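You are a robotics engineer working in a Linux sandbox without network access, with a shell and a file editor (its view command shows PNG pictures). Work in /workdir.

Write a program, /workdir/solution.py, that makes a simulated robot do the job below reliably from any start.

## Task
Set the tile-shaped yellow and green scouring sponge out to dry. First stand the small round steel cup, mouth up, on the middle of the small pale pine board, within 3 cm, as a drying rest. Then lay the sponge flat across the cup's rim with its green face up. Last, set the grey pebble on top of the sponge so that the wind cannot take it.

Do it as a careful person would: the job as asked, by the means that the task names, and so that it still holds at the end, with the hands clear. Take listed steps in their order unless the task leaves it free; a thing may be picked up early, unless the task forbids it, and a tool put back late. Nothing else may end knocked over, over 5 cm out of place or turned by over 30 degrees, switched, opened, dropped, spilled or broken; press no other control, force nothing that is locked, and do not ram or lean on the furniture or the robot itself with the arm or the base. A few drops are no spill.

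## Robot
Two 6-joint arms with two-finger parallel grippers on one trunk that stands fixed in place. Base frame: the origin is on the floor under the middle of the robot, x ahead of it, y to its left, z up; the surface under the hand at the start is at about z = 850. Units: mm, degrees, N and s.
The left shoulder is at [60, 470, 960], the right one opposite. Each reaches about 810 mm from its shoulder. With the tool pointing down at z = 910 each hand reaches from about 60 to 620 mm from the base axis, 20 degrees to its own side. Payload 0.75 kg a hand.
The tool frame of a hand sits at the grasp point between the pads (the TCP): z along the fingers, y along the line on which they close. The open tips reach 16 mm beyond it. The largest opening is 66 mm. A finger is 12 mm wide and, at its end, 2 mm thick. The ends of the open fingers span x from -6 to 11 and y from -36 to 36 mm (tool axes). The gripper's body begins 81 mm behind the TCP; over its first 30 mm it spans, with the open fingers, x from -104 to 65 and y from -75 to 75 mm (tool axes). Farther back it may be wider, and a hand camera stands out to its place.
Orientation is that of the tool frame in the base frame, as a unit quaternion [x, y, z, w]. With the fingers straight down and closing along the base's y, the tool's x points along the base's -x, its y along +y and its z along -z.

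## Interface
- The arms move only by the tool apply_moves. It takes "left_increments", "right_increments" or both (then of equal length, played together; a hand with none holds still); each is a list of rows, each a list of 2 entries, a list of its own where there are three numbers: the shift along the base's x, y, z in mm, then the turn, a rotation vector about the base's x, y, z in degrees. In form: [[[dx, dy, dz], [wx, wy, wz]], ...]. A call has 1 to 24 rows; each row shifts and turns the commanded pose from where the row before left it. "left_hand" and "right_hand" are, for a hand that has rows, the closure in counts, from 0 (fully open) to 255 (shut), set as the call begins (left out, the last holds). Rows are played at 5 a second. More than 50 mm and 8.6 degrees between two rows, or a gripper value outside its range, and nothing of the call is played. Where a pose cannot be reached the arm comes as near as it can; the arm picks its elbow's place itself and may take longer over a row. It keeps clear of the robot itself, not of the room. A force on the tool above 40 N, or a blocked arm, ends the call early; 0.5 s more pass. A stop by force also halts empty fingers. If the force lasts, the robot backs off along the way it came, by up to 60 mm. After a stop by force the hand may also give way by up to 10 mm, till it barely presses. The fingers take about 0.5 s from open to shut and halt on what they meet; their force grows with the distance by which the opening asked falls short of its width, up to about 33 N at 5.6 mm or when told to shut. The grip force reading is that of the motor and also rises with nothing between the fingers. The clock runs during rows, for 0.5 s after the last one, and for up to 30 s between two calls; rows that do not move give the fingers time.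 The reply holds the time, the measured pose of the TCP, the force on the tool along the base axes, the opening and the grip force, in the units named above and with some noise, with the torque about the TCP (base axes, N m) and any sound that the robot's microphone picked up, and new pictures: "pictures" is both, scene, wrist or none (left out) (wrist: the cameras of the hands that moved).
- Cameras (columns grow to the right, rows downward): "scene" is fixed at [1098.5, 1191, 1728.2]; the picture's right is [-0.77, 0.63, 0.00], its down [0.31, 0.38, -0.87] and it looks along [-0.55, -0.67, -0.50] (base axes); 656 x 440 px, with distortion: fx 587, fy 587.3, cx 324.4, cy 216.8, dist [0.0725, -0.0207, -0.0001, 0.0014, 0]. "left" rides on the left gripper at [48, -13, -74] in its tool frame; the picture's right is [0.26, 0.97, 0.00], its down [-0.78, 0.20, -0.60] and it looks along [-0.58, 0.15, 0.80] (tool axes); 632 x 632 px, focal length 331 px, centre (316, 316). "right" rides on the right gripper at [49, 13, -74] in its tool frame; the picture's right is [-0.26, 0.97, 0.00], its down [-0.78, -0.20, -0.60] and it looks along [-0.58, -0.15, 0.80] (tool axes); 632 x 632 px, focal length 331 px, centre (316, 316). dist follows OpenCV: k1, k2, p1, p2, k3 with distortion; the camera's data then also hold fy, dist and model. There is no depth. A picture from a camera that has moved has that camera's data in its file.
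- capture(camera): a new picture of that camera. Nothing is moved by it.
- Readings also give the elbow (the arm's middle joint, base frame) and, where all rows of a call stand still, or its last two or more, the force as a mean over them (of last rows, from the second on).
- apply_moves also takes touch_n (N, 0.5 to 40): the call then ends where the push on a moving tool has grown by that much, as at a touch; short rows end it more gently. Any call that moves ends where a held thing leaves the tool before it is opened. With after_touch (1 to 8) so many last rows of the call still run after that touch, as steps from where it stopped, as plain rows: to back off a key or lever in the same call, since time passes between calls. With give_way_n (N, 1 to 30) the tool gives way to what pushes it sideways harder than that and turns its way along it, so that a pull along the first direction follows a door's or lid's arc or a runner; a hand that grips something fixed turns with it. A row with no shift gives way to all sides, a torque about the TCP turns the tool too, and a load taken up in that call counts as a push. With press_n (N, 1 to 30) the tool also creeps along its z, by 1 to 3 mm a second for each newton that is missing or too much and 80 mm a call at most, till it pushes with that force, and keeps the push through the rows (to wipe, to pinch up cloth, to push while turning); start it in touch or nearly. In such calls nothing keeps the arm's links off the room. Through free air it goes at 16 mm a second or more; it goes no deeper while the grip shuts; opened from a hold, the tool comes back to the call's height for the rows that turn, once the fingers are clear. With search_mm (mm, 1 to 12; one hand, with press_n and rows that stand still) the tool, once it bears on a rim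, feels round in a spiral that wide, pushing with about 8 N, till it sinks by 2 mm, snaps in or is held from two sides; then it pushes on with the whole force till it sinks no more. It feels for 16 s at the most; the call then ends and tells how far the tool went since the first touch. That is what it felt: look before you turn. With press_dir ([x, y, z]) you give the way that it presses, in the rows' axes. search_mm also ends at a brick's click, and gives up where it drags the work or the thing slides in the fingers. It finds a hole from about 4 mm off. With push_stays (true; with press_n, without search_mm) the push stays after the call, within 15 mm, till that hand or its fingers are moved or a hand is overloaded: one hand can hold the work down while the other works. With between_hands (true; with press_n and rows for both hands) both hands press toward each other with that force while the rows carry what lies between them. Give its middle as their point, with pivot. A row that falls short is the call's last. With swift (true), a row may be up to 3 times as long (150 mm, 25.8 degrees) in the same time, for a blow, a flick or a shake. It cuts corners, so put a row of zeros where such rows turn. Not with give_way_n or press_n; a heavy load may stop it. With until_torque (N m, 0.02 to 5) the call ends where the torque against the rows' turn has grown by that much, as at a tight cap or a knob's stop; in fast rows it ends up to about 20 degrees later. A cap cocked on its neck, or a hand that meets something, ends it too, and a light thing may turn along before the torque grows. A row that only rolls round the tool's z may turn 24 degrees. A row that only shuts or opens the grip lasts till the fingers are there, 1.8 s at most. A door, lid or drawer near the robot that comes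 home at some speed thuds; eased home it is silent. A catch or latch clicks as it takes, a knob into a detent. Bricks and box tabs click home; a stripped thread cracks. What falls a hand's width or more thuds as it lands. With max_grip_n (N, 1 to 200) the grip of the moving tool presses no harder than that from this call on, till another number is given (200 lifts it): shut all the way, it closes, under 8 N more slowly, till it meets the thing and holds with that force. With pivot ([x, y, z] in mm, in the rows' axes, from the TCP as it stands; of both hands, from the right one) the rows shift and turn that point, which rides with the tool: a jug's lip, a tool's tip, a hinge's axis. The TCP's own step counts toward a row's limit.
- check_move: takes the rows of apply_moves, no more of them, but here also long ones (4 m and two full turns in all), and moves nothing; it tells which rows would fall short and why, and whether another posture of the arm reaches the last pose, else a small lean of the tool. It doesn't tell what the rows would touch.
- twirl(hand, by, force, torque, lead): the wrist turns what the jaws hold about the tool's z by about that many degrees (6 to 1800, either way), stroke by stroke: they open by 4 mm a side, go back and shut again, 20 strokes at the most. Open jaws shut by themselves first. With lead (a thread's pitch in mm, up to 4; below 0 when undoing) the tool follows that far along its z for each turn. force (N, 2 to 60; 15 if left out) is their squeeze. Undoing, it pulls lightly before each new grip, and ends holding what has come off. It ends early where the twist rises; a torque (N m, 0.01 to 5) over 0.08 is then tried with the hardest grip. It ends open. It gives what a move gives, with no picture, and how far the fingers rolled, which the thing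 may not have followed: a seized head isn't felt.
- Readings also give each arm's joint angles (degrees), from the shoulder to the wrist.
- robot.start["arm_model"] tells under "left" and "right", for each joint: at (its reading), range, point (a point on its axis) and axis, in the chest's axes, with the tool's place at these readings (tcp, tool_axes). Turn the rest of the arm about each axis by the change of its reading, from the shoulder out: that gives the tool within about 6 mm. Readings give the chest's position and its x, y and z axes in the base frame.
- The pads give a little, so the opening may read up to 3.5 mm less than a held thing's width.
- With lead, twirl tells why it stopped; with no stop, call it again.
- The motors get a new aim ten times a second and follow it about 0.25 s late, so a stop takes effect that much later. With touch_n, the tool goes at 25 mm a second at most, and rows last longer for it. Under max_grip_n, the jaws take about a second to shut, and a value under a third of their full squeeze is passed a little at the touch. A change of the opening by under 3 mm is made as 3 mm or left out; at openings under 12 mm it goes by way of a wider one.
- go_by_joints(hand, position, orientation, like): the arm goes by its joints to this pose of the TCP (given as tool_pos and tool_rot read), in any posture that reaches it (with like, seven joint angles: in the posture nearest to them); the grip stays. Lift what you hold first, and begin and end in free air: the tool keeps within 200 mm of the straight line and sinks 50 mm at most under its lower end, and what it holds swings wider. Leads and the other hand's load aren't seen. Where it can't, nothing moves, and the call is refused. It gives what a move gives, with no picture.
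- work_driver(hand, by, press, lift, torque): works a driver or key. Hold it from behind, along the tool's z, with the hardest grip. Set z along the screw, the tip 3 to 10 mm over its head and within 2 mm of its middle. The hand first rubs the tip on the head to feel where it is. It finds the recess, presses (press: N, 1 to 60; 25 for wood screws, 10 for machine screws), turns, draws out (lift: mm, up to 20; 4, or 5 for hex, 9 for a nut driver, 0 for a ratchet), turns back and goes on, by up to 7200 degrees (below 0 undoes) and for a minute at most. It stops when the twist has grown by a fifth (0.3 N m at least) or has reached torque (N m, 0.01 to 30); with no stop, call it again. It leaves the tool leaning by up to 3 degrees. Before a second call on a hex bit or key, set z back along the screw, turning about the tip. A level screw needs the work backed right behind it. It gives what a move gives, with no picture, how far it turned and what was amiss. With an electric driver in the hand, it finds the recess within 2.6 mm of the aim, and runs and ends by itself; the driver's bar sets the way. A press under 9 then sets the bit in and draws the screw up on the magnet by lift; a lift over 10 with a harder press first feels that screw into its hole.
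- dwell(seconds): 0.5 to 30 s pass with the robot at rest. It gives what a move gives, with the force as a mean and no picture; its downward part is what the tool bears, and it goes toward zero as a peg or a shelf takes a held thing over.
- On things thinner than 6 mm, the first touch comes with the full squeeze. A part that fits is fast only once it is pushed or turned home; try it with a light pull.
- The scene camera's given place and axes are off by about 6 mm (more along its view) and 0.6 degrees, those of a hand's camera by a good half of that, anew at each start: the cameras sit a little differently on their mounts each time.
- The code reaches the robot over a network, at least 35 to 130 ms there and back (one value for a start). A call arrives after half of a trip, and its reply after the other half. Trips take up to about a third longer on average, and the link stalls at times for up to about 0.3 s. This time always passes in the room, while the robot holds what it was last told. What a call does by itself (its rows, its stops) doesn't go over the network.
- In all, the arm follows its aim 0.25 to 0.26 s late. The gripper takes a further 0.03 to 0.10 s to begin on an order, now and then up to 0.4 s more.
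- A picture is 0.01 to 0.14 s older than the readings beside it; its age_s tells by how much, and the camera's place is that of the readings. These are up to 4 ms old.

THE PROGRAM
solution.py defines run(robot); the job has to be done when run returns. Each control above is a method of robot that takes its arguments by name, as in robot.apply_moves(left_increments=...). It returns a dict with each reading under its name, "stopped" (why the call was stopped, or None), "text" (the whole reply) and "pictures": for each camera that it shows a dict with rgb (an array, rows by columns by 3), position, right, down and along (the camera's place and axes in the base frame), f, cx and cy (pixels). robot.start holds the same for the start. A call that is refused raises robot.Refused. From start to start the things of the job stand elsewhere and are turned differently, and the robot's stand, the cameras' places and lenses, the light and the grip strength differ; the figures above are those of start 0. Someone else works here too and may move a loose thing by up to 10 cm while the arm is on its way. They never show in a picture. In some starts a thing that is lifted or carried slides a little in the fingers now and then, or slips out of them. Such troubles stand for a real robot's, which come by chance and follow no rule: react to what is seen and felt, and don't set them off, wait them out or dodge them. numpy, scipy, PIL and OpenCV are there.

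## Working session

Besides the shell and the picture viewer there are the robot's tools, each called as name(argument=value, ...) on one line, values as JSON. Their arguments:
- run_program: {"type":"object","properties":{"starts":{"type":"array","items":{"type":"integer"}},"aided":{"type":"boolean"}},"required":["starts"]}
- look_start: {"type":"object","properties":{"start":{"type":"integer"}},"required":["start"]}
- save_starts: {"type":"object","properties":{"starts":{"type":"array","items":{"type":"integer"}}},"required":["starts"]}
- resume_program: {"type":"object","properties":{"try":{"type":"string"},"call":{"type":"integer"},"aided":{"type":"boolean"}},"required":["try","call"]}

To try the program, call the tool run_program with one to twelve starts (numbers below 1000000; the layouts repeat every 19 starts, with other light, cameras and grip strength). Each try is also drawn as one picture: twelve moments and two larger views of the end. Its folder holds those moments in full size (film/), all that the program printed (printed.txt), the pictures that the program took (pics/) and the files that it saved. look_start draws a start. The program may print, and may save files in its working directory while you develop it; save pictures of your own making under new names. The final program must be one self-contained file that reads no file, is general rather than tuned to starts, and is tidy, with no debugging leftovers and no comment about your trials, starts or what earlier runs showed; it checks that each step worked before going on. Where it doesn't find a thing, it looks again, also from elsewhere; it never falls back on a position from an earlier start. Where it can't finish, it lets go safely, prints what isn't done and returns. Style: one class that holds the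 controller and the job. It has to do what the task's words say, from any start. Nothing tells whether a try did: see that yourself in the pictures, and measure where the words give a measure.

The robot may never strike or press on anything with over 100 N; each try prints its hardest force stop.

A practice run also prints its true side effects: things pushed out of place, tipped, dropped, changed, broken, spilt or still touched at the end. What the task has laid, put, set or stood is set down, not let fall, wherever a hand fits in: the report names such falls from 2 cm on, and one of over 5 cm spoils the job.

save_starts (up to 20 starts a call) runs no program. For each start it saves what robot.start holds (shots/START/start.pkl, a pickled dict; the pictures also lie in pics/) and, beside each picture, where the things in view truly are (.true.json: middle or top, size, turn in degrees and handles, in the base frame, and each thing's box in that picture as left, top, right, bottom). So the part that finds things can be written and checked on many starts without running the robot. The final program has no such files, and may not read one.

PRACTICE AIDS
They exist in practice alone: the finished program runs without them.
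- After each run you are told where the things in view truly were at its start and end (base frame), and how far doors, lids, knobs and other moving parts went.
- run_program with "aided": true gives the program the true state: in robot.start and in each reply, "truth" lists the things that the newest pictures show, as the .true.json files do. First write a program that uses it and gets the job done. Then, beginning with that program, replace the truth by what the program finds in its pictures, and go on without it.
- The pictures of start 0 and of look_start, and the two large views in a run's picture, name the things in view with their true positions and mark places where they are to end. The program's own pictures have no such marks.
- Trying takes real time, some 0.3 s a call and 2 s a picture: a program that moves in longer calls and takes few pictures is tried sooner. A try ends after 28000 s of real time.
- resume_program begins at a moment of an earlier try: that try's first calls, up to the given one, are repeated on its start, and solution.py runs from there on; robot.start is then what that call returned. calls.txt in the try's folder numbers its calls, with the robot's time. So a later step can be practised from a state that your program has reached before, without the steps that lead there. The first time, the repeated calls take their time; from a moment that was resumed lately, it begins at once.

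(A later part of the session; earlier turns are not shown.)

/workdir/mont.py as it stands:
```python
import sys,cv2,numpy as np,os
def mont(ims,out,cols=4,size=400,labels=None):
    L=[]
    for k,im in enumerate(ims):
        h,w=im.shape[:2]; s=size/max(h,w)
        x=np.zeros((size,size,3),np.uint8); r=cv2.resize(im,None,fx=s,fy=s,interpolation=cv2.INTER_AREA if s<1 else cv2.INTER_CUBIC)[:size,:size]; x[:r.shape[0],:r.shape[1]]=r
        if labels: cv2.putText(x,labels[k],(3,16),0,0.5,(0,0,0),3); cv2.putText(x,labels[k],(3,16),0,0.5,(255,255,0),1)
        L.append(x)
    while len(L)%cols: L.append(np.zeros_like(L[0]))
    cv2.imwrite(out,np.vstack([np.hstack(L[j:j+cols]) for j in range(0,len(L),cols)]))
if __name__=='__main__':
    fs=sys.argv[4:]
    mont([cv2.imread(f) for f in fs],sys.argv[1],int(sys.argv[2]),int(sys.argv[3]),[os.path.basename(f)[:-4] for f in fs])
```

```bash
cd /workdir && L=runs/030_start230/log.txt; f() { sed -e "s/array//g; s/'//g; s/TEXT.*stopped in/STOP/; s/(the readings.*//" | cut -c1-125; }; head -24 $L | f | tail -20; echo ...; n=$(grep -n "#46 l" $L | head -1 | cut -d: -f1); tail -n +$n $L | f | head -44; python show.py 030_start230 5 30 400
```

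```text
   TRUE cup-board [149.  226.   15.5] sponge-cup [-257.  -412.    -0.5] pebble-sponge [ 75.  542.  -12.5]
#4 t=5.5 PLAN {cost: 6.7, kind: cup, hand: left, tilt: 45, side: -1, take: -14.3, put: -57.1, spot: None}
      #5 l by [ 211.  -574.7  -47.9] at [ 530.6  147.4 1017.3] lag [-0.1 -2.3  1.9] w 66.0 reach 557 F 22
      #6 l by [  2.6  -0.5 -18.8] at [ 532.6  144.1 1003.7] lag [ 0.5  0.5 -3.4] w 66.0 reach 554 F 7
#7 search cup [596.7 108.3 885.6] sc 0.74 slant 2.1 yaw 180 -true [-0.3 -0.7  5.1]
#7 tie True [11.7 -3.2  0. ]
#7 t=15.9 PLAN {cost: 7.5, kind: cup, hand: left, tilt: 45, side: -1, take: -54.0, put: -76.4, spot: None}
      #8 l by [ 21.  -31.8 -35.2] at [552.8 111.5 951. ] lag [ 1.3  1.3 14.2] w 66.0 reach 501 F 16
      #9 l by [ 0.8  0.8 17.5] at [554.1 112.2 961.1] lag [ 0.8  1.4 21.6] w 66.0 reach 500 F 21
#10 follow cup [595.  103.2 879.4] sc 0.88 slant 4.4 yaw 180 -true [-2.  -5.8 -1.1]
#11 fingers left 45.9 F 0.1
      #12 l by [  9.8 -30.8 -32.2] at [561.8  86.2 948.2] lag [ 2.7 -3.5  3.2] w 45.9 reach 513 F 15
      #13 l by [  1.9  -4.9 -18.4] at [563.8  81.8 928.8] lag [ 2.7 -4.   4.3] w 45.9 reach 516 F 18
#14 follow cup [593.2  97.6 878.4] sc 0.97 slant 0.3 yaw 180 -true [ -3.8 -11.4  -2.1]
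      #15 l by [ 1.2 -0.4 -9.6] at [565.5  80.1 922. ] lag [ 2.2 -2.7  1.5] w 45.9 reach 516 F 8
      #16 l by [-0.5  1.3 -6.5] at [565.4  79.7 916.6] lag [ 1.9 -1.   0.4] w 45.9 reach 515 F 4
      #17 l by [-0.4  1.7 -4.1] at [564.2  79.8 911.3] lag [2.7 0.6 1.6] w 45.9 reach 514 F 10
      #18 l by [ 0.8  1.6 -3.8] at [566.3  82.5 908.7] lag [ 1.5 -0.5  0.4] w 45.9 reach 514 F 5
#18 lowered, over goal [1.3 1.1 1.2]
#19 follow cup [592.2  97.8 880.2] sc 0.81 slant 3.7 yaw 0 -true [ -4.8 -11.2  -0.3]
...
      #46 l by [69.7 99.6 -7.1] at [481.4 -30.7 911.7] lag [ 2.3  2.3 23.6] w 1.2 reach 530 F 23
      #47 l by [ 73.3 104.5  -2.3] at [554.7  74.  909.3] lag [ 2.3  2.1 23.7] w 1.6 reach 504 F 23
      #48 l by [ 7.9 11.   0.1] at [562.6  84.7 909.8] lag [ 2.4  2.3 23.3] w 1.6 reach 504 F 17
      #49 l by [  0.    0.3 -24.7] at [563.7  84.6 906.4] lag [1.3 2.7 2. ] w 1.6 reach 499 F 8
      #50 l by [ -1.1   0.4 -15.2] at [563.3  87.2 894.9] lag [ 0.6  0.5 -1.7] w 1.2 reach 498 F 11
      #51 l by [ -0.7  -2.2 -10. ] at [563.9  85.9 894. ] lag [ -0.6  -0.5 -10.9] w 1.2 reach 499 F 19
      #52 l by [-1.3 -0.9 -9.6] at [565.3  83.5 893.8] lag [ -3.3   1.  -20.3] w 1.2 reach 501 F 21
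      #53 l by [-2.7  1.5 -9.5] at [565.6  83.6 893.5] lag [ -6.3   2.4 -29.5] w 1.2 reach 502 F 21
      #54 l by [-3.   1.4 -9.4] at [565.7  83.  892.9] lag [ -9.3   4.4 -38.3] w 1.6 reach 501 F 20
      #55 l by [0. 0. 5.] at [565.6  83.4 892.7] lag [ -9.2   4.  -33.1] w 1.6 reach 501 F 16
#55 lowered, over goal [ 3.  -1.6 20.1]
      #56 l by [ 0.  0. 42.] at [557.   88.1 893.4] lag [-0.6 -0.7  8.2] w 1.6 reach 505 F 4
      #57 l by [ 8.6 -4.7 25.1] at [562.3  83.9 913.5] lag [ 2.7 -1.2 13.2] w 1.2 reach 518 F 13
      #58 l by [0.3 1.1 1.2] at [563.5  83.1 903.7] lag [ 1.8  0.6 24.2] w 1.2 reach 507 F 23
      #59 l by [ -0.9   1.9 -22. ] at [562.   83.  895.8] lag [ 2.4  2.6 10.1] w 1.6 reach 498 F 12
      #60 l by [  0.6   2.  -13. ] at [562.6  84.2 894.9] lag [ 2.5  3.4 -2. ] w 1.6 reach 498 F 10
      #61 l by [  0.    0.8 -10. ] at [562.8  84.3 893.2] lag [  2.3   4.  -10.3] w 1.6 reach 499 F 17
      #62 l by [-0.2  0.7 -9.3] at [563.8  83.8 892.7] lag [  1.1   5.2 -19.1] w 1.6 reach 500 F 21
      #63 l by [-1.2  1.2 -9. ] at [564.3  83.5 892.5] lag [ -0.5   6.7 -27.9] w 1.6 reach 500 F 24
      #64 l by [-1.7  1.5 -9. ] at [564.8  83.1 892.4] lag [ -2.7   8.5 -36.8] w 1.6 reach 501 F 23
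      #65 l by [0. 0. 5.] at [565.   83.3 892.6] lag [ -2.9   8.3 -32. ] w 1.6 reach 502 F 20
#65 lowered, over goal [ 2.4 -1.7 20. ]
      #66 l by [ 0.   0.  -9.2] at [565.4  82.5 891.9] lag [ -3.3   9.1 -40.5] w 1.6 reach 501 F 24
      #67 l by [0. 0. 5.] at [565.7  82.7 891.7] lag [ -3.6   8.9 -35.3] w 1.6 reach 501 F 18
#67 lowered, over goal [ 0.7 -0.6 19.6]
#68 fingers left 29.4 F 0.0
      #69 l by [ 0.  0. 65.] at [557.1  92.6 894.6] lag [2.6 2.6 8. ] w 29.8 reach 507 F 9
      #70 l by [ 6.2 -6.3 27.3] at [566.1  87.4 922.3] lag [-0.2  1.5  7.6] w 29.8 reach 522 F 8
#71 fingers left 65.7 F 0.1
      #72 l by [ 0.   0.  49.4] at [569.   85.3 969.8] lag [-2.3  3.7 11.9] w 65.7 reach 539 F 9
      #74 l by [-249.   634.7  115.2] at [ 319.8  716.4 1118.2] lag [ -2.1   7.3 -21.3] w 65.7 reach 496 F 15
      #75 l by [  0.2   3.6 -48.2] at [ 319.3  722.2 1073.7] lag [ -1.4   5.1 -25. ] w 65.7 reach 474 F 7
#76 STEPS 0 board [ 444.7 -124.3  865. ] {sponge: ([ 337., -310.,  880.]), pebble: ([412., 232., 868.]), cup: ([580., 109., 8
   TRUE cup-board [136.  235.   15.5] sponge-cup [-244.  -421.    -0.5] pebble-sponge [ 75.  542.  -12.5]
#76 t=101.2 PLAN {cost: 9.2, kind: cup, hand: left, tilt: 45, side: -1, take: -14.8, put: -77.1, spot: None}
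      #77 l by [ 209.3 -577.7  -60.2] at [ 527.9  146.4 1005.5] lag [ -0.7   3.2 -17. ] w 65.7 reach 555 F 23
#78 search cup [583.8 116.6 878. ] sc 0.93 slant 3.8 yaw 0 -true [-0.2 -1.4 -2.5]
#78 tie True [ 11.9 -12.2   0. ]
#78 t=111.1 PLAN {cost: 10.7, kind: cup, hand: left, tilt: 45, side: 1, take: -54.6, put: -36.8, spot: None}
      #79 l by [ 66.9   4.  -41.8] at [594.7 147.6 967.9] lag [ -0.6   6.  -21.2] w 65.7 reach 515 F 5
#80 follow cup [583.4 104.9 874.4] sc 0.54 slant 2.5 yaw 0 -true [ -0.6 -13.1  -6.1]
#81 fingers left 45.6 F 0.0
      #82 l by [ 12.7 -20.7 -39.5] at [606.8 131.2 922.5] lag [  0.4   1.5 -18.3] w 45.6 reach 530 F 20
      #83 l by [ 1.  -4.5  0. ] at [608.1 126.4 922.4] lag [  0.1   1.8 -18.2] w 45.6 reach 533 F 20
```

View /workdir/pics/a.png

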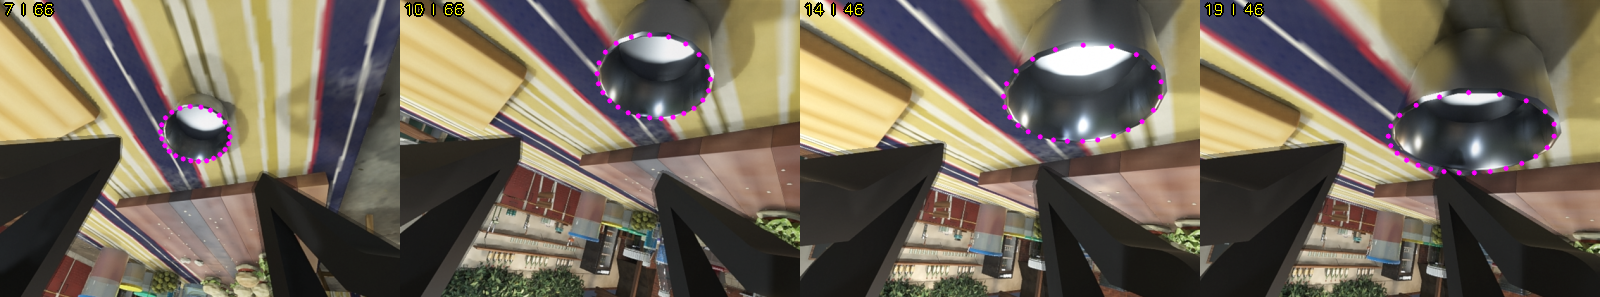

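```bash
cd /workdir && wc -l vis.py job.py devtail.py && cat job.py
```

```text
  461 vis.py
  759 job.py
   73 devtail.py
 1293 total


# ---------------------------------------------------------------- grips and their cost

STACK = ["cup", "sponge", "pebble"]
STEPS = ["the cup does not stand on the board's middle", "the sponge does not lie across the cup",
         "the pebble does not lie on the sponge"]
OFF_CENTRE = {"cup": 18.0, "sponge": 15.0, "pebble": 20.0}
LEVEL = 14.0
ROUNDS = 20

HANDS = ("left", "right")
UPPER_ARM, FOREARM, WRIST_TO_TCP = 306.0, 300.0, 200.0
WRIST_REACH, EASY_REACH = 590.0, 555.0
SAG = 20.0
PARK = {"left": np.array([320.0, 720.0, 1070.0]), "right": np.array([300.0, -520.0, 1070.0])}
DETOUR_COST = 25.0

FULL_OPENING = 66.0
CUP_OPENING = 46.0
GRIP_FORCE = {"cup": 25.0, "sponge": 7.0, "pebble": 25.0}
HELD_WIDTH = {"cup": (0.4, 16.0), "sponge": (25.0, 58.0), "pebble": (30.0, 62.0)}
TIP_HEIGHT = {"cup": 7.0, "sponge": 10.0, "pebble": 6.0}
RADIUS = {"cup": 37.0, "sponge": 52.0, "pebble": 30.0}
THICKNESS = {"cup": 31.0, "sponge": 30.0, "pebble": 35.0}
FIRST_LIFT = {"cup": 22.0, "sponge": 25.0, "pebble": 12.0}
FEEL = {"cup": 16.0, "sponge": 6.0, "pebble": 14.0}
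BEST_TILT = {"cup": 20.0, "sponge": 32.0, "pebble": 15.0}

# Points on the underside of the fingers and of the gripper's body, in the tool frame.
GRIPPER = np.vstack([grid([-6, 11], [-36, 36], [16]).reshape(-1, 3),
                     grid([-14, 16], [-51, 51], [-20]).reshape(-1, 3),
                     grid([-25, 25], [-66, 66], [-50]).reshape(-1, 3),
                     grid([-104, -60, -20, 25, 65], [-75, -38, 0, 38, 75], [-81]).reshape(-1, 3),
                     grid([65], [-75, -38, 0, 38, 75], [-111, -150]).reshape(-1, 3)])


def tool_axes(heading, tilt):
    """The tool leaning from straight down toward the heading, its fingers closing across that heading."""
    side, along = way(heading + 90), way(heading) * np.sin(np.radians(tilt)) - UP * np.cos(np.radians(tilt))
    return np.c_[np.cross(side, along), side, along]


def tilting(normal):
    """The least turn that takes the vertical to the normal."""
    return turn(unit(np.cross(UP, normal)) * slant(normal))


def slant(normal):
    return np.degrees(np.arccos(np.clip(normal[2], -1, 1)))


def nearest_turn(heading, wanted):
    """The heading or its opposite, whichever is nearer to the wanted one."""
    return wanted + (heading - wanted + 90) % 180 - 90


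def grip_pose(kind, target, heading, tilt, side):
    """Where the tool takes a thing: the cup by its wall on one side, the others across their width."""
    axes = tool_axes(heading, tilt)
    up = TIP_HEIGHT[kind] - axes[2] @ [8, 0, 16] - PLACE_HEIGHT[kind]
    ahead = {"cup": -0.08 * tilt, "sponge": -22.0, "pebble": 3 - up * np.tan(np.radians(tilt))}[kind]
    offset = way(heading) * ahead + way(heading + 90) * side * (RIM_RADIUS - 2.5) + UP * up
    lean = tilting(target.axes[:, 2])
    return target.place + lean @ offset, lean @ axes


# ---------------------------------------------------------------- the controller and the job

class SpongeDrying:
    """Looks, plans, carries and checks until cup, sponge and pebble are stacked on the board.

    The arm's readings are some degrees and millimetres off, so every grip and every placing is aimed
    from the picture of the hand that makes it. A step that goes wrong raises RuntimeError, after which
    the hands clear away and the job goes on from what is then seen.
    """

    def __init__(self, robot):
        self.robot = robot
        self.now = dict(robot.start)
        chest = np.array(self.now["chest position"])
        self.shoulder = {hand: chest + self.now["arm_model"][hand]["point"][1] for hand in HANDS}
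        self.lag = {hand: np.zeros(3) for hand in HANDS}
        self.easy_reach = {hand: EASY_REACH for hand in HANDS}
        self.lean = {hand: np.eye(3) for hand in HANDS}
        self.camera = {hand: self.camera_in_tool(hand, robot.start["pictures"][hand]) for hand in HANDS}
        self.whites = {camera: [] for camera in (*HANDS, "scene")}
        self.scene = None
        self.scene_shift = np.zeros(3)
        self.board = None
        self.known = {}
        self.held = None
        self.rest = None

    # ------------------------------------------------------------ moving

    def tcp(self, hand):
        return np.array(self.now[hand + "_tool_pos"], float)

    def width(self, hand):
        return self.now[hand + "_grip_width"]

    def read_axes(self, hand):
        return Rotation.from_quat(self.now[hand + "_tool_rot"]).as_matrix()

    def to_wrist(self, hand, tcp, axes):
        return tcp - WRIST_TO_TCP * axes[:, 2] - self.shoulder[hand]

    def swivel(self, hand):
        return turn(UP * heading_of(self.to_wrist(hand, self.tcp(hand), self.read_axes(hand))))

    def axes(self, hand):
        """The tool's axes, corrected by the lean that the pictures have shown."""
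        swivel = self.swivel(hand)
        return swivel @ self.lean[hand] @ swivel.T @ self.read_axes(hand)

    def play(self, hand, rows, **options):
        """Play rows, watching for stops and for the loss of the load; tell whether all were played."""
        for first in range(0, len(rows), 24):
            self.now.update(self.robot.apply_moves(**{hand + "_increments": rows[first:first + 24]}, **options))
            stop = self.now["stopped"]
            if stop:
                self.lag[hand] = np.zeros(3)
            if self.held and not self.grips(self.held.hand, self.held.kind):
                kind, place = self.held.kind, self.held_pose().place
                self.known[kind], self.held = thing(np.r_[place[:2], self.support_height(place) + PLACE_HEIGHT[kind]]), None
                raise RuntimeError(f"the {kind} slipped out of the fingers")
            if stop and "left the tool" not in stop:
                self.easy_reach[hand] -= 20
                raise RuntimeError(f"the {hand} hand was {stop}")
            if stop:
                return False
        return True

    def shift(self, hand, shift, rotvec=np.zeros(3)):
        """Shift and turn the tool's aim, easing in and out, and keep count of how far the tool trails it."""
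        pace, spin = (14, 3.5) if self.held else (30, 5.5)
        progress = np.linspace(0, 1, 2 + int(max(np.linalg.norm(shift) / pace, np.linalg.norm(rotvec) / spin)))
        shares = np.r_[np.diff(progress ** 2 * (3 - 2 * progress)), 0]
        before = self.tcp(hand)
        if self.play(hand, [[(shift * share).tolist(), (rotvec * share).tolist()] for share in shares]):
            self.lag[hand] = self.lag[hand] + shift - (self.tcp(hand) - before)

    def step(self, hand, place, axes=None):
        """One move by what is missing between the measured pose and the wanted one, short of straightening the arm."""
        rotvec = np.zeros(3) if axes is None else rotvec_of(axes @ self.axes(hand).T)
        wrist = self.to_wrist(hand, place + self.lag[hand], turn(rotvec) @ self.read_axes(hand))
        too_far = max(0, np.linalg.norm(wrist) - WRIST_REACH)
        self.shift(hand, place - way(heading_of(wrist)) * too_far - self.tcp(hand), rotvec)
        if np.linalg.norm(self.lag[hand]) > 55:
            self.shift(hand, -self.lag[hand])
            self.lag[hand] = np.zeros(3)
            raise RuntimeError(f"the {hand} hand does not get where it is sent")

    def reach(self, hand, place, axes, across=6.0, high=8.0):
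        """Step until the tool is within the tolerances, in plan and in height."""
        for _ in range(5):
            missing = place - self.tcp(hand)
            askew = np.linalg.norm(rotvec_of(axes @ self.axes(hand).T))
            if np.linalg.norm(missing[:2]) < across and abs(missing[2]) < high and askew < max(1.5, across):
                return
            if abs(missing[2]) < high:
                missing[2] = 0
            self.step(hand, self.tcp(hand) + missing, axes)

    def glide(self, hand, place, axes, across, high):
        """Reach a pose by a way that does not dip: the first step aims high, as the tool sags where a joint turns back."""
        self.step(hand, place + UP * np.clip(SAG - self.lag[hand][2], 0, SAG), axes)
        self.reach(hand, place, axes, across, high)

    def rise(self, hand, height):
        """Go straight up to at least about that height."""
        start = self.tcp(hand)
        for _ in range(4):
            if self.tcp(hand)[2] > height - 4:
                return
            slack = np.clip(12 - self.lag[hand][2], 0, 20)
            self.step(hand, np.r_[start[:2], height + slack])

    def travel(self, hand, place, axes):
        """Take the empty hand to a pose, clear of the things on the way."""
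        clear = max([TABLE_Z + 40] + [each.place[2] + 20 for each in self.known.values()]) + 35
        self.rise(hand, min(clear, place[2]))
        if apart(place, self.tcp(hand)) > 120:
            self.step(hand, np.r_[place[:2], max(place[2], clear) + 15], axes)
        self.reach(hand, place, axes, 10, 12)

    def lower(self, hand, place, axes, feel=0.0):
        """Sink to a place in ever shorter steps, correcting sideways; with `feel`, that much farther or until it bears."""
        stalled = 0.0
        for _ in range(24):
            height = self.tcp(hand)[2]
            left = height - place[2] + feel
            if left < 1.2:
                return
            drop = min(left, max(4.0, 0.45 * (height - place[2])))
            slack = np.clip((self.lag[hand][2] - 5) / 2, 0, 8)
            self.step(hand, np.r_[place[:2], height - drop - slack], axes)
            short = drop - (height - self.tcp(hand)[2])
            pressing = short > 0.55 * drop and self.lag[hand][2] < -6 and height < place[2] + 14
            stalled = stalled + short if pressing else 0.0
            if stalled > (5 if feel else 10) or self.lag[hand][2] < -34:
                self.shift(hand, UP * max(stalled, 5))
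                return

    def set_fingers(self, hand, opening, force=200):
        """Send the fingers to an opening and wait until they have come to rest."""
        count = int(round(255 * (1 - opening / FULL_OPENING)))
        for _ in range(5):
            before = self.width(hand)
            self.play(hand, [[[0, 0, 0], [0, 0, 0]]] * 4, max_grip_n=force, **{hand + "_hand": count})
            if min(abs(self.width(hand) - before), abs(self.width(hand) - opening)) < 1.5:
                return

    def grips(self, hand, kind):
        return HELD_WIDTH[kind][0] < self.width(hand) < HELD_WIDTH[kind][1]

    def open_and_rise(self, hand):
        """Open the fingers, only partly if one may be in the cup, and draw them out upward."""
        self.set_fingers(hand, FULL_OPENING if self.width(hand) > 20 else 30)
        self.rise(hand, self.tcp(hand)[2] + 45)

    def park(self, *hands):
        for hand in hands:
            if np.linalg.norm(self.tcp(hand) - PARK[hand]) > 40:
                self.travel(hand, PARK[hand], tool_axes(0, 0))
            if self.width(hand) < FULL_OPENING - 2:
                self.set_fingers(hand, FULL_OPENING)

    # ------------------------------------------------------------ looking

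    def camera_in_tool(self, hand, picture):
        axes = self.read_axes(hand)
        return SimpleNamespace(place=(picture["position"] - self.tcp(hand)) @ axes, shift=np.zeros(3),
                               axes=np.array([picture["right"], picture["down"], picture["along"]]) @ axes,
                               brightest=picture["rgb"], pictures=0)

    def capture(self, camera):
        return self.robot.capture(camera=camera)["pictures"][camera]

    def hand_view(self, hand, as_read=False):
        """A new picture of the hand's camera, with the fingers masked out."""
        picture, camera = self.capture(hand), self.camera[hand]
        if self.width(hand) > FULL_OPENING - 0.5 and camera.pictures < 8:
            camera.brightest = np.maximum(camera.brightest, picture["rgb"])
            camera.pictures += 1
            camera.shift = mount_shift(make_view({**picture, "rgb": camera.brightest}, camera.place, camera.axes), FULL_OPENING)
        view = make_view(picture, camera.place + camera.shift, camera.axes)
        for side in (-1, 1):
            hide(view, finger_points(self.width(hand), side), 4)
        axes = self.read_axes(hand) if as_read else self.axes(hand)
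        view.place, view.axes = self.tcp(hand) + axes @ view.place, view.axes @ axes.T
        balance(view, self.whites[hand])
        return view

    def support_height(self, place):
        return TABLE_Z + BOARD[2] * (beyond_board(self.board, place) < 0)

    def cup_is_covered(self):
        return {"cup", "sponge"} <= self.known.keys() and apart(self.known["cup"].place, self.known["sponge"].place) < 55

    def search(self, view, kind, around, span, heights):
        """The best match for a thing in a hand's view, within the span of a place, or None."""
        if kind == "sponge":
            found = [each for each in sponge_candidates(view, np.mean(heights), 25, 10) if each.score > 0.75]
        else:
            steps = np.arange(-span, span + 1, 3.0)
            guesses = round_candidates(view, kind, grid(steps + around[0], steps + around[1], heights))
            fits = [(guess, fit_round(view, kind, guess, 20, 10)) for guess in guesses[:2] if guess.score > 0.38]
            found = [fit for guess, fit in fits if guess.score * fit.score > (0.42 if kind == "cup" else 0.3)]
        if kind == "pebble" and "cup" in self.known and not self.cup_is_covered():
            found = [each for each in found if apart(each.place, self.known["cup"].place) > 45]
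        found = [each for each in found if apart(each.place, around) < 1.5 * span and in_work_area(each.place)
                 and min(heights) - 25 < each.place[2] < max(heights) + 25]
        return found[0] if found else None

    def follow(self, view, kind, guess):
        """A thing's pose from a near guess, or None if it is not there."""
        if kind == "sponge":
            found = follow_sponge(view, guess, 15, 10)
            return found if found.score > 0.7 and np.linalg.norm(found.place - guess.place) < 25 else None
        field = edge_field(view, 2.0 * pixels_per_mm(view, guess.place))
        steps = np.arange(-14, 15, 2.0)
        places = guess.place + grid(steps, steps, [-6, 0, 6] if kind == "cup" else [0]).reshape(-1, 3)
        scores = round_scores(view, field, kind, places, guess.axes)
        if scores.max() < (0.25 if kind == "cup" else 0.14):
            return None
        found = fit_round(view, kind, thing(places[scores.argmax()], guess.axes), 10 if kind == "cup" else 5, 5)
        in_view = sample(view.free, project(view, outline(kind, found.place, found.axes, view.place, 32))).mean()
        fits = found.score > max(0.25, (0.73 if kind == "cup" else 0.5) * in_view)
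        return found if fits and cloth_within(view, kind, found) < 0.2 else None

    def find_again(self, view, kind, span):
        guess = self.known[kind]
        return self.follow(view, kind, guess) or self.search(view, kind, guess.place, span, guess.place[2] + np.arange(-24, 13, 12))
< truncated lines 301-464 >
...ide. Gives None if no hand can do it.
        """
        def headings(yaw):
            offsets = {"cup": [], "sponge": [0], "pebble": [0, -15, 15, -30, 30]}[kind]
            return [(yaw + half + off, (off / 12) ** 2) for off in offsets for half in (0, 180)]

        def join(takes, puts, spot):
            plans = [SimpleNamespace(cost=takes[key][0] + puts[key][0] + ((key[1] - BEST_TILT[kind]) / 10) ** 2,
                                     kind=kind, hand=key[0], tilt=key[1], side=key[2],
                                     take=takes[key][1], put=puts[key][1], spot=spot)
                     for key in takes.keys() & puts.keys()]
            return min(plans, key=lambda each: each.cost, default=SimpleNamespace(cost=np.inf))

        seen, stack = self.known[kind], STACK[:STACK.index(kind) + 1]
        lifted = lambda spot: thing(spot + UP * PLACE_HEIGHT[kind])
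        below = [each for each in stack if each in self.known and apart(self.known[each].place, seen.place) < 40]
        takes = self.grip_options(kind, seen, headings(heading_of(seen.axes[:, 0])), below)
        puts = {} if goal is None else self.grip_options(kind, lifted(goal), None, stack)
        best = join(takes, puts, None)
        if best.cost > DETOUR_COST:
            for spot, yaw in product(self.free_spots(kind), [0] if kind == "cup" else range(-60, 91, 30)):
                there = self.grip_options(kind, lifted(spot), headings(yaw)[:2], [kind])
                plan = join(takes, there, spot)
                plan.cost += 0 if goal is None else DETOUR_COST + join(there, puts, None).cost
                best = min(best, plan, key=lambda each: each.cost)
        return best if best.cost < np.inf else None

    # ------------------------------------------------------------ carrying

    def take(self, plan):
        """Come down on the thing, looking again on the way, and grip it."""
        hand, kind = plan.hand, plan.kind

        def pose():
            seen = self.known[kind]
            heading = nearest_turn(heading_of(seen.axes[:, 0]), plan.take) if kind == "sponge" else plan.take
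            return grip_pose(kind, seen, heading, plan.tilt, plan.side)

        def look():
            self.sight(self.hand_view(hand), hand, kind)
            return pose()

        place, axes = pose()
        self.travel(hand, place + UP * 90 - way(plan.take) * 25, axes)
        place, axes = look()
        if kind == "cup":
            self.set_fingers(hand, CUP_OPENING)
        self.reach(hand, place + UP * 58, axes, 4, 8)
        place, axes = look()
        self.lower(hand, place + UP * 36, axes)
        for _ in range(4):
            place, axes = look()
            off = place - self.tcp(hand)
            if abs(off @ axes[:, 1]) < (1.2 if kind == "sponge" else 3) and apart(place, self.tcp(hand)) < 5:
                break
            self.reach(hand, np.r_[place[:2], max(self.tcp(hand)[2] - 1, place[2] + 30)], axes, 1.2, 5)
        self.lower(hand, place, axes)
        if self.tcp(hand)[2] > place[2] + 8:
            raise RuntimeError(f"the fingers do not get round the {kind}")
        self.set_fingers(hand, 0, GRIP_FORCE[kind])
        if not self.grips(hand, kind):
            raise RuntimeError(f"the grip missed the {kind}")
        seen, axes = self.known.pop(kind), self.axes(hand)
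        in_tool = (seen.place - self.tcp(hand)) @ axes
        in_tool[1] = (seen.place - place) @ axes[:, 1]
        self.held = SimpleNamespace(hand=hand, kind=kind, tilt=plan.tilt, place=in_tool, axes=axes.T @ seen.axes,
                                    origin=seen, origin_heading=heading_of(axes[:, 1]) - 90)

    def held_pose(self):
        axes = self.axes(self.held.hand)
        return thing(self.tcp(self.held.hand) + axes @ self.held.place, axes @ self.held.axes)

    def put_pose(self, spot, heading):
        """The tool's pose that has the held thing level on the spot."""
        axes = tool_axes(heading, self.held.tilt)
        axes = tilting(axes @ self.held.axes[:, 2]).T @ axes
        return spot + UP * PLACE_HEIGHT[self.held.kind] - axes @ self.held.place, axes

    def carry(self, place, axes):
        """Lift the held thing just clear of all on its way, and take it to above a pose."""
        hand, kind = self.held.hand, self.held.kind
        start, first = self.tcp(hand), self.axes(hand)
        rotvec = rotvec_of(axes @ first.T)
        hang = start[2] - self.held_pose().place[2] + PLACE_HEIGHT[kind]
        underside = grid([-1, 0, 1], [-1, 0, 1], [0]).reshape(-1, 3) * 0.8 * RADIUS[kind] - UP * PLACE_HEIGHT[kind]
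        body = np.vstack([GRIPPER, self.held.place + underside @ self.held.axes.T])

        def along(share, height):
            return np.r_[(start + (place - start) * share)[:2], height], turn(rotvec * share) @ first

        def clear_height(share):
            tcp, turned = along(share, 0)
            if apart(tcp, start) < 110 and beyond_board(self.board, tcp) > RADIUS[kind] + 25 and share < 1:
                height = start[2] + FIRST_LIFT[kind]
            else:
                height = max(self.board.place[2] + hang, start[2] * (share == 0), place[2] * (share == 1)) + 22
            while self.room_around(tcp + UP * height + body @ turned.T, []) < 22:
                height += 4
            return height

        shares = np.linspace(0, 1, 2 + int(max(apart(place, start) / 14, np.linalg.norm(rotvec) / 5)))
        heights = maximum_filter([clear_height(share) for share in shares], 3)
        done = 0
        while done < len(shares) - 1:
            height = heights[done:done + 2].max()
            done += np.cumprod(heights[done + 1:done + 10] < height + 5).sum()
            self.rise(hand, height)
            self.step(hand, *along(shares[done], max(height, self.tcp(hand)[2] - 8)))

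    def view_past_held(self):
        view, held = self.hand_view(self.held.hand), self.held_pose()
        if self.held.kind == "sponge":
            hide(view, sponge_corners(held, SPONGE[2]), 12)
        else:
            hide(view, outline("pebble", held.place, held.axes, view.place, 24), 36)
        return view

    def vantage(self, view, kind, heading, doubt):
        """A pose near the put pose from which the load hides little of the thing below, even if that is off by the doubt."""
        hand, believed = self.held.hand, self.known[kind].place
        ring = believed + np.array([way(angle) for angle in range(0, 360, 15)]) * RADIUS[kind]
        points = ring + way(heading) * np.array([-doubt, 0, doubt])[:, None, None]
        here, turned = self.tcp(hand), self.axes(hand)
        place, level = self.put_pose(believed, heading)

        def option(ahead, up, pitch):
            tcp, axes = place + way(heading) * ahead + UP * up, turn(way(heading - 90) * pitch) @ level
            in_view = sample(view.free, project(view, here + (points - tcp) @ axes @ turned.T)).mean()
            return np.hypot(ahead, up) + 1.5 * pitch + 3 * self.posture_cost(hand, tcp, axes) - 40 * doubt * in_view, tcp, axes

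        options = [option(*each) for each in product(range(-30, 41, 5), range(35, 96, 10), (0, 5, 10, 15))]
        return min(options, key=lambda each: each[0])[1:]

    def sight_below(self, kind, heading):
        """Find the thing that the load is to lie on, from a clearer vantage each time that fails."""
        hand, view, doubt = self.held.hand, self.view_past_held(), 8
        for _ in range(3):
            believed = self.known[kind].place
            self.glide(hand, *self.vantage(view, kind, heading, doubt), 5, 6)
            view = self.view_past_held()
            seen = self.find_again(view, kind, 24)
            if seen is None:
                doubt *= 2
            elif np.linalg.norm(self.note(view, hand, kind, seen).place - believed) < 10:
                break
        if seen is None:
            raise RuntimeError(f"the {kind} is no longer where it was")
        return self.known[kind].place

    def put(self, spot, heading, onto=None):
        """Set the held thing down on a spot, or on another thing as the hand sees it, and let go.

        On another thing it is not pressed home, so that the fingertips stay clear of that thing as they open.
        """
        hand = self.held.hand
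        self.carry(*self.put_pose(spot + UP * 10 * bool(onto), heading))
        place, axes = self.put_pose(self.sight_below(onto, heading) + UP * 2.5 if onto else spot, heading)
        self.reach(hand, np.r_[place[:2], max(self.tcp(hand)[2], place[2] + 22)], axes, 4, 25)
        self.lower(hand, place, axes, feel=0 if onto else FEEL[self.held.kind])
        if self.tcp(hand)[2] > place[2] + 18:
            raise RuntimeError(f"something is in the {self.held.kind}'s way")
        self.let_go()

    def let_go(self):
        hand, kind = self.held.hand, self.held.kind
        self.known[kind], self.held = self.held_pose(), None
        self.open_and_rise(hand)

    def bring(self, kind, aside=False):
        """Find a thing and carry it to its place in the stack, to a spot on the way there, or aside."""
        onto = None if kind == "cup" else STACK[STACK.index(kind) - 1]

        def goal():
            return None if aside else self.known[onto].place if onto else self.board.place

        plan = self.plan(kind, goal()) if kind in self.known else None
        looker = self.locate(kind, plan and plan.hand)
        if kind == "cup" and not self.tie_scene(self.known[kind], 35):
            self.survey()
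            self.tie_scene(self.known[kind], 60)
        for _ in range(2):
            plan = self.plan(kind, goal())
            if plan is None:
                raise RuntimeError(f"no hand can carry the {kind}")
            if plan.hand == looker:
                break
            looker = plan.hand
            if not self.look_for(looker, kind, self.known[kind].place):
                raise RuntimeError(f"the {looker} hand does not see the {kind}")
        self.take(plan)
        if kind == "cup":
            self.tie_scene(self.held.origin, 25)
        if plan.spot is None:
            self.put(goal(), plan.put, onto)
        else:
            self.put(plan.spot, plan.put)

    def recover(self):
        """After a mishap: put a load back, or failing that down where it is, and free the fingers."""
        def put_back():
            if self.held:
                self.put(self.held.origin.place - UP * PLACE_HEIGHT[self.held.kind], self.held.origin_heading)

        def put_down():
            if self.held:
                hand, place = self.held.hand, self.held_pose().place
                gap = place[2] - PLACE_HEIGHT[self.held.kind] - self.support_height(place)
                self.lower(hand, self.tcp(hand) - UP * gap, self.axes(hand), feel=10)

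        def free_fingers():
            if self.held:
                self.let_go()
            for hand in HANDS:
                if self.tcp(hand)[2] < TABLE_Z + 120:
                    self.open_and_rise(hand)

        for remedy in (put_back, put_back, put_down, free_fingers):
            try:
                remedy()
            except (RuntimeError, self.robot.Refused) as trouble:
                print("While clearing up:", trouble)

    # ------------------------------------------------------------ the job

    def look_at_stack(self):
        """Sightings of the things at the board's middle, always by one hand and as it reads, so that they compare."""
        near = [kind for kind in STACK if kind in self.known and apart(self.known[kind].place, self.board.place) < 80]
        seen = {}
        for aside in (0, 45):
            missing = [kind for kind in near if kind not in seen and not (kind == "cup" and "sponge" in seen and self.cup_is_covered())]
            if not missing:
                break
            hand = self.nearer_hand(self.board.place)
            bearing = heading_of(self.board.place - self.shoulder[hand])
            self.go_over(hand, self.board.place + UP * 45 + way(bearing + 90) * aside)
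            view = self.hand_view(hand, as_read=True)
            for kind in reversed(near):
                if kind in missing and not (kind == "cup" and "sponge" in seen and self.cup_is_covered()):
                    found = self.find_again(view, kind, 45)
                    if found:
                        seen[kind] = self.known[kind] = found
                if kind == "pebble" and kind in seen:
                    hide(view, outline(kind, seen[kind].place, seen[kind].axes, view.place, 24), 8)
        return seen

    def count_steps(self):
        """Look at everything anew, and tell how many of the three steps hold."""
        def rests_on(kind, upper, lower, slack=0):
            level = slant(upper.axes[:, 2]) < LEVEL
            at_height = kind == "cup" or abs(upper.place[2] - lower.place[2] - PLACE_HEIGHT[kind]) < 15
            return level and at_height and apart(upper.place, lower.place) < OFF_CENTRE[kind] + slack

        seen = self.look_at_stack()
        self.survey()
        cup, sponge, pebble = (seen.get(kind) for kind in STACK)
        if cup:
            self.tie_scene(cup, 60)
            self.rest = cup
        elif not (sponge and self.cup_is_covered()):
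            self.rest = None
        for kind in STACK:
            if kind not in seen and not (kind == "cup" and self.cup_is_covered() and sponge):
                self.take_lead(kind)
        if not (self.rest and rests_on("cup", self.rest, self.board, slack=0 if cup else 8)):
            return 0
        if cup:
            return 1
        if not rests_on("sponge", sponge, self.rest, slack=4 if pebble else 0):
            return 0
        return 3 if pebble and rests_on("pebble", pebble, sponge) else 2

    def do_step(self, step):
        """Bring the step's thing, unless a later one has to be cleared out of its way first."""
        kind = STACK[step]
        for other in reversed(STACK[step + 1:]):
            if other not in self.known:
                continue
            place = self.known[other].place
            on_it = kind in self.known and apart(place, self.known[kind].place) < 55
            if on_it or apart(place, self.board.place) < RADIUS[kind] + RADIUS[other]:
                return self.bring(other, aside=True)
        return self.bring(kind)

    def run(self):
        done = 0
        for rounds_left in range(ROUNDS, -1, -1):
            try:
                done = self.count_steps()
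                if done == len(STACK):
                    print("Done: the cup stands on the board, the sponge lies across it and the pebble on top.")
                    return
                if rounds_left:
                    self.do_step(done)
            except (RuntimeError, self.robot.Refused) as trouble:
                print("Mishap:", trouble)
                self.recover()
        print("Not done:", "; ".join(STEPS[done:]))


def run(robot):
    SpongeDrying(robot).run()
```

```bash
cd /workdir && cat devtail.py brief.sh show.py; ls
```

```text
# ================================================================ development logging
import pickle, traceback
np.set_printoptions(suppress=True, linewidth=200, precision=1)
NAME = {"cup": "pastry ring", "pebble": "cloth weight", "sponge": "scouring sponge", "board": "pine board"}
def _log(*a):
    with open("log.txt", "a") as f: print(*a, file=f)
class Spy:
    def __init__(s, r): s.r = r; s.start = r.start; s.Refused = r.Refused; s.T = {}; s.n = 0; s.see(r.start)
    def see(s, r):
        for o in r.get("truth") or []: s.T[o["name"]] = o
        return r
    def apply_moves(s, **k):
        s.n += 1; r = s.r.apply_moves(**k)
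        if r["stopped"] or "short" in r["text"] or "reach" in r["text"]: _log("   TEXT", r["text"].split("chest axes")[-1][50:400].replace("\n", " | "))
        return s.see(r)
    def capture(s, **k): s.n += 1; return s.see(s.r.capture(**k))
class Dev(SpongeDrying):
    def __init__(s, r):
        s.views = []; s.fits = []; super().__init__(Spy(r))
    def true(s, kind):
        o = s.robot.T.get(NAME[kind])
        if not o: return None
        if "corners" in o: return np.mean(o["corners"], 0) + UP
        return np.array(o["centre"]) + UP * {"cup": 15.5, "pebble": 0.5, "board": 8}[kind]
    def capture(s, c):
        p = super().capture(c); s.rgb = p["rgb"]; s.pic = p; return p
    def hand_view(s, h, **k):
        v = super().hand_view(h, **k); v.n = s.robot.n; s.view = v
        s.views.append(dict(n=v.n, hand=h, pic=s.pic, place=v.place, axes=v.axes, free=v.free.copy(), tcp=s.tcp(h), tool=s.axes(h), width=s.width(h), held=s.held and (s.held.kind, s.held_pose().__dict__), truth=dict(s.robot.T), fits=[]))
        return v
    def rec(s, how, kind, f, guess):
        if s.views: s.views[-1]["fits"].append((how, kind, f and f.__dict__, guess))
        t = s.true(kind)
        _log(f"#{s.robot.n} {how} {kind}", "NONE" if f is None else f"{f.place} sc {f.score:.2f} slant {slant(f.axes[:, 2]):.1f} yaw {heading_of(f.axes[:, 0]) % 180:.0f}" + ("" if t is None else f" -true {f.place - t}"))
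        return f
    def search(s, v, kind, around, *a): return s.rec("search", kind, super().search(v, kind, around, *a), dict(place=around))
    def follow(s, v, kind, g): return s.rec("follow", kind, super().follow(v, kind, g), dict(g.__dict__))
    def shift(s, h, d, *a):
        super().shift(h, d, *a); _log(f"      #{s.robot.n} {h[0]} by {d} at {s.tcp(h)} lag {s.lag[h]} w {s.width(h)} reach {np.linalg.norm(s.to_wrist(h, s.tcp(h), s.read_axes(h))):.0f} F {np.linalg.norm(s.now[h + '_wrist_force']):.0f}")
    def set_fingers(s, h, *a, **k):
        super().set_fingers(h, *a, **k); _log(f"#{s.robot.n} fingers {h} {s.width(h)} F {s.now[h + '_grasp_force']}")
        if s.width(h) < 62 or s.tcp(h)[2] < 975: s.peek(h)
    def peek(s, h):
        if PEEK:
            c = s.camera[h]; n = c.pictures; c.pictures = 99; s.hand_view(h); c.pictures = n
            _log("   true", {k: s.true(k) for k in STACK}, [s.robot.T.get(NAME[k], {}).get("tilt") for k in STACK], "tcp", s.tcp(h))
    def lower(s, h, *a, **k):
        r = super().lower(h, *a, **k); _log(f"#{s.robot.n} lowered, over goal {s.tcp(h) - a[0]}")
        if s.held: s.peek(h)
        return r
    def plan(s, *a):
        p = super().plan(*a); _log(f"#{s.robot.n} t={s.now['time']} PLAN", p and {k: (round(float(v), 1) if isinstance(v, float) else v) for k, v in p.__dict__.items()}); return p
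    def count_steps(s):
        n = super().count_steps()
        _log(f"#{s.robot.n} STEPS {n} board", s.board.place, {k: x.place.round() for k, x in s.known.items()}, "shift", s.scene_shift, "cup-board", s.rest and (s.rest.place - s.board.place))
        T = {k: s.true(k) for k in ["board"] + STACK}
        if all(v is not None for v in T.values()): _log("   TRUE cup-board", T["cup"] - T["board"], "sponge-cup", T["sponge"] - T["cup"], "pebble-sponge", T["pebble"] - T["sponge"])
        return n
    def tie_scene(s, *a):
        r = super().tie_scene(*a); _log(f"#{s.robot.n} tie", r, s.scene_shift); return r
    def recover(s):
        _log(f"#{s.robot.n} TROUBLE", traceback.format_exc().splitlines()[-1]); super().recover()
def run(robot):
    d = Dev(robot)
    try: d.run()
    except Exception: _log(traceback.format_exc()); print(traceback.format_exc()[-600:])
    finally:
        for v in d.views: v["free"] = np.packbits(v["free"] > .5); v["pic"] = dict(v["pic"], rgb=cv2.imencode(".png", v["pic"]["rgb"])[1])
        pickle.dump(d.views, open("views.pkl", "wb")); _log("END t", d.now["time"], "calls", d.robot.n)
PEEK = False
ROUNDS = 12
#!/bin/bash
# brief.sh RUN [from to]
awk -F'#' -v a=${2:-0} -v b=${3:-99999} '/^#/{split($2,x," "); n=x[1]} !/^      #/{if (n>=a && n<=b) print}' runs/$1/log.txt | grep -v "tie True\|fingers [lr].* F 0" | sed -e "s/array//g; s/'//g; s/ yaw [0-9]*//" | cut -c1-${W:-170}
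import sys,pickle,numpy as np,cv2
from vis import *
from mont import mont
def load(d): 
    V=pickle.load(open(f'runs/{d}/views.pkl','rb'))
    for w in V:
        w['pic']['rgb']=cv2.imdecode(w['pic']['rgb'],1); w['free']=np.unpackbits(w['free'])[:632*632].reshape(632,632).astype(np.float32)
    return V
def view(w):
    v=make_view(w['pic'],w['place'],w['axes']); v.free=w['free'].copy(); return v
def dots(im,v,k,f,col):
    f=SimpleNamespace(**f); P=sponge_corners(f,GREEN_LAYER) if k=='sponge' else outline(k,f.place,f.axes,v.place,24)
    for q in project(v,P): cv2.circle(im,tuple(np.clip(q,-99,999).round().astype(int)),4,col,-1)
def draw(w):
    v=view(w); im=(w['pic']['rgb'][...,::-1]*(.7+.3*v.free[...,None])).astype(np.uint8).copy()
    if w['held']: dots(im,v,*w['held'],(255,255,0))
    for how,k,f,g in w['fits']:
        if f: dots(im,v,k,f,(255,0,255))
    return im
if __name__=='__main__':
    V=load(sys.argv[1]); a,b=(int(sys.argv[2]),int(sys.argv[3])) if len(sys.argv)>2 else (0,9999)
    V=[w for w in V if a<=w['n']<=b]; size=int(sys.argv[4]) if len(sys.argv)>4 else 260
    M=[]
    for w in V:
        im=cv2.resize(draw(w)[:470],(size,size*470//632),interpolation=cv2.INTER_AREA); t=f"{w['n']} {w['hand'][0]} {w['width']:.0f}"
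        cv2.putText(im,t,(3,14),0,.5,(0,0,0),3); cv2.putText(im,t,(3,14),0,.5,(0,255,255),1); M.append(im)
    c=min(len(M),1600//size)
    while len(M)%c: M.append(M[0]*0)
    cv2.imwrite('pics/a.png',np.vstack([np.hstack(M[j:j+c]) for j in range(0,len(M),c)]))
a1.py
a2.py
a3.py
a4.py
a4.txt
a5.py
a6.py
a7.py
a8.py
a9.py
aided1.py
b1.py
b2.py
b3.py
b4.py
b5.pkl
b5.py
b6.py
b7.py
brief.sh
c1.py
c2.pkl
c2.py
c3.py
c4.py
crops.py
devbase.py
devtail.py
e1.py
e2.py
ex2.py
f1.pkl
f1.py
f2.py
final_a.py
g1.py
h1.py
h2.py
h3.py
job.py
job_v1.py
job_v2.py
job_v3.py
job_v4.py
kin.py
lib.py
mis.py
mont.py
p1.py
pick.py
pics
runs
s1.pkl
s1.py
s2.py
shots
show.py
sol_dev.py
solution.py
start0
summ.py
t1.pkl
t1.py
t2.py
t3.py
t4.py
t5.py
t6.py
t7.py
tp.pkl
truepose.py
v1.py
vis.py
vis_old.py
w1.py
```

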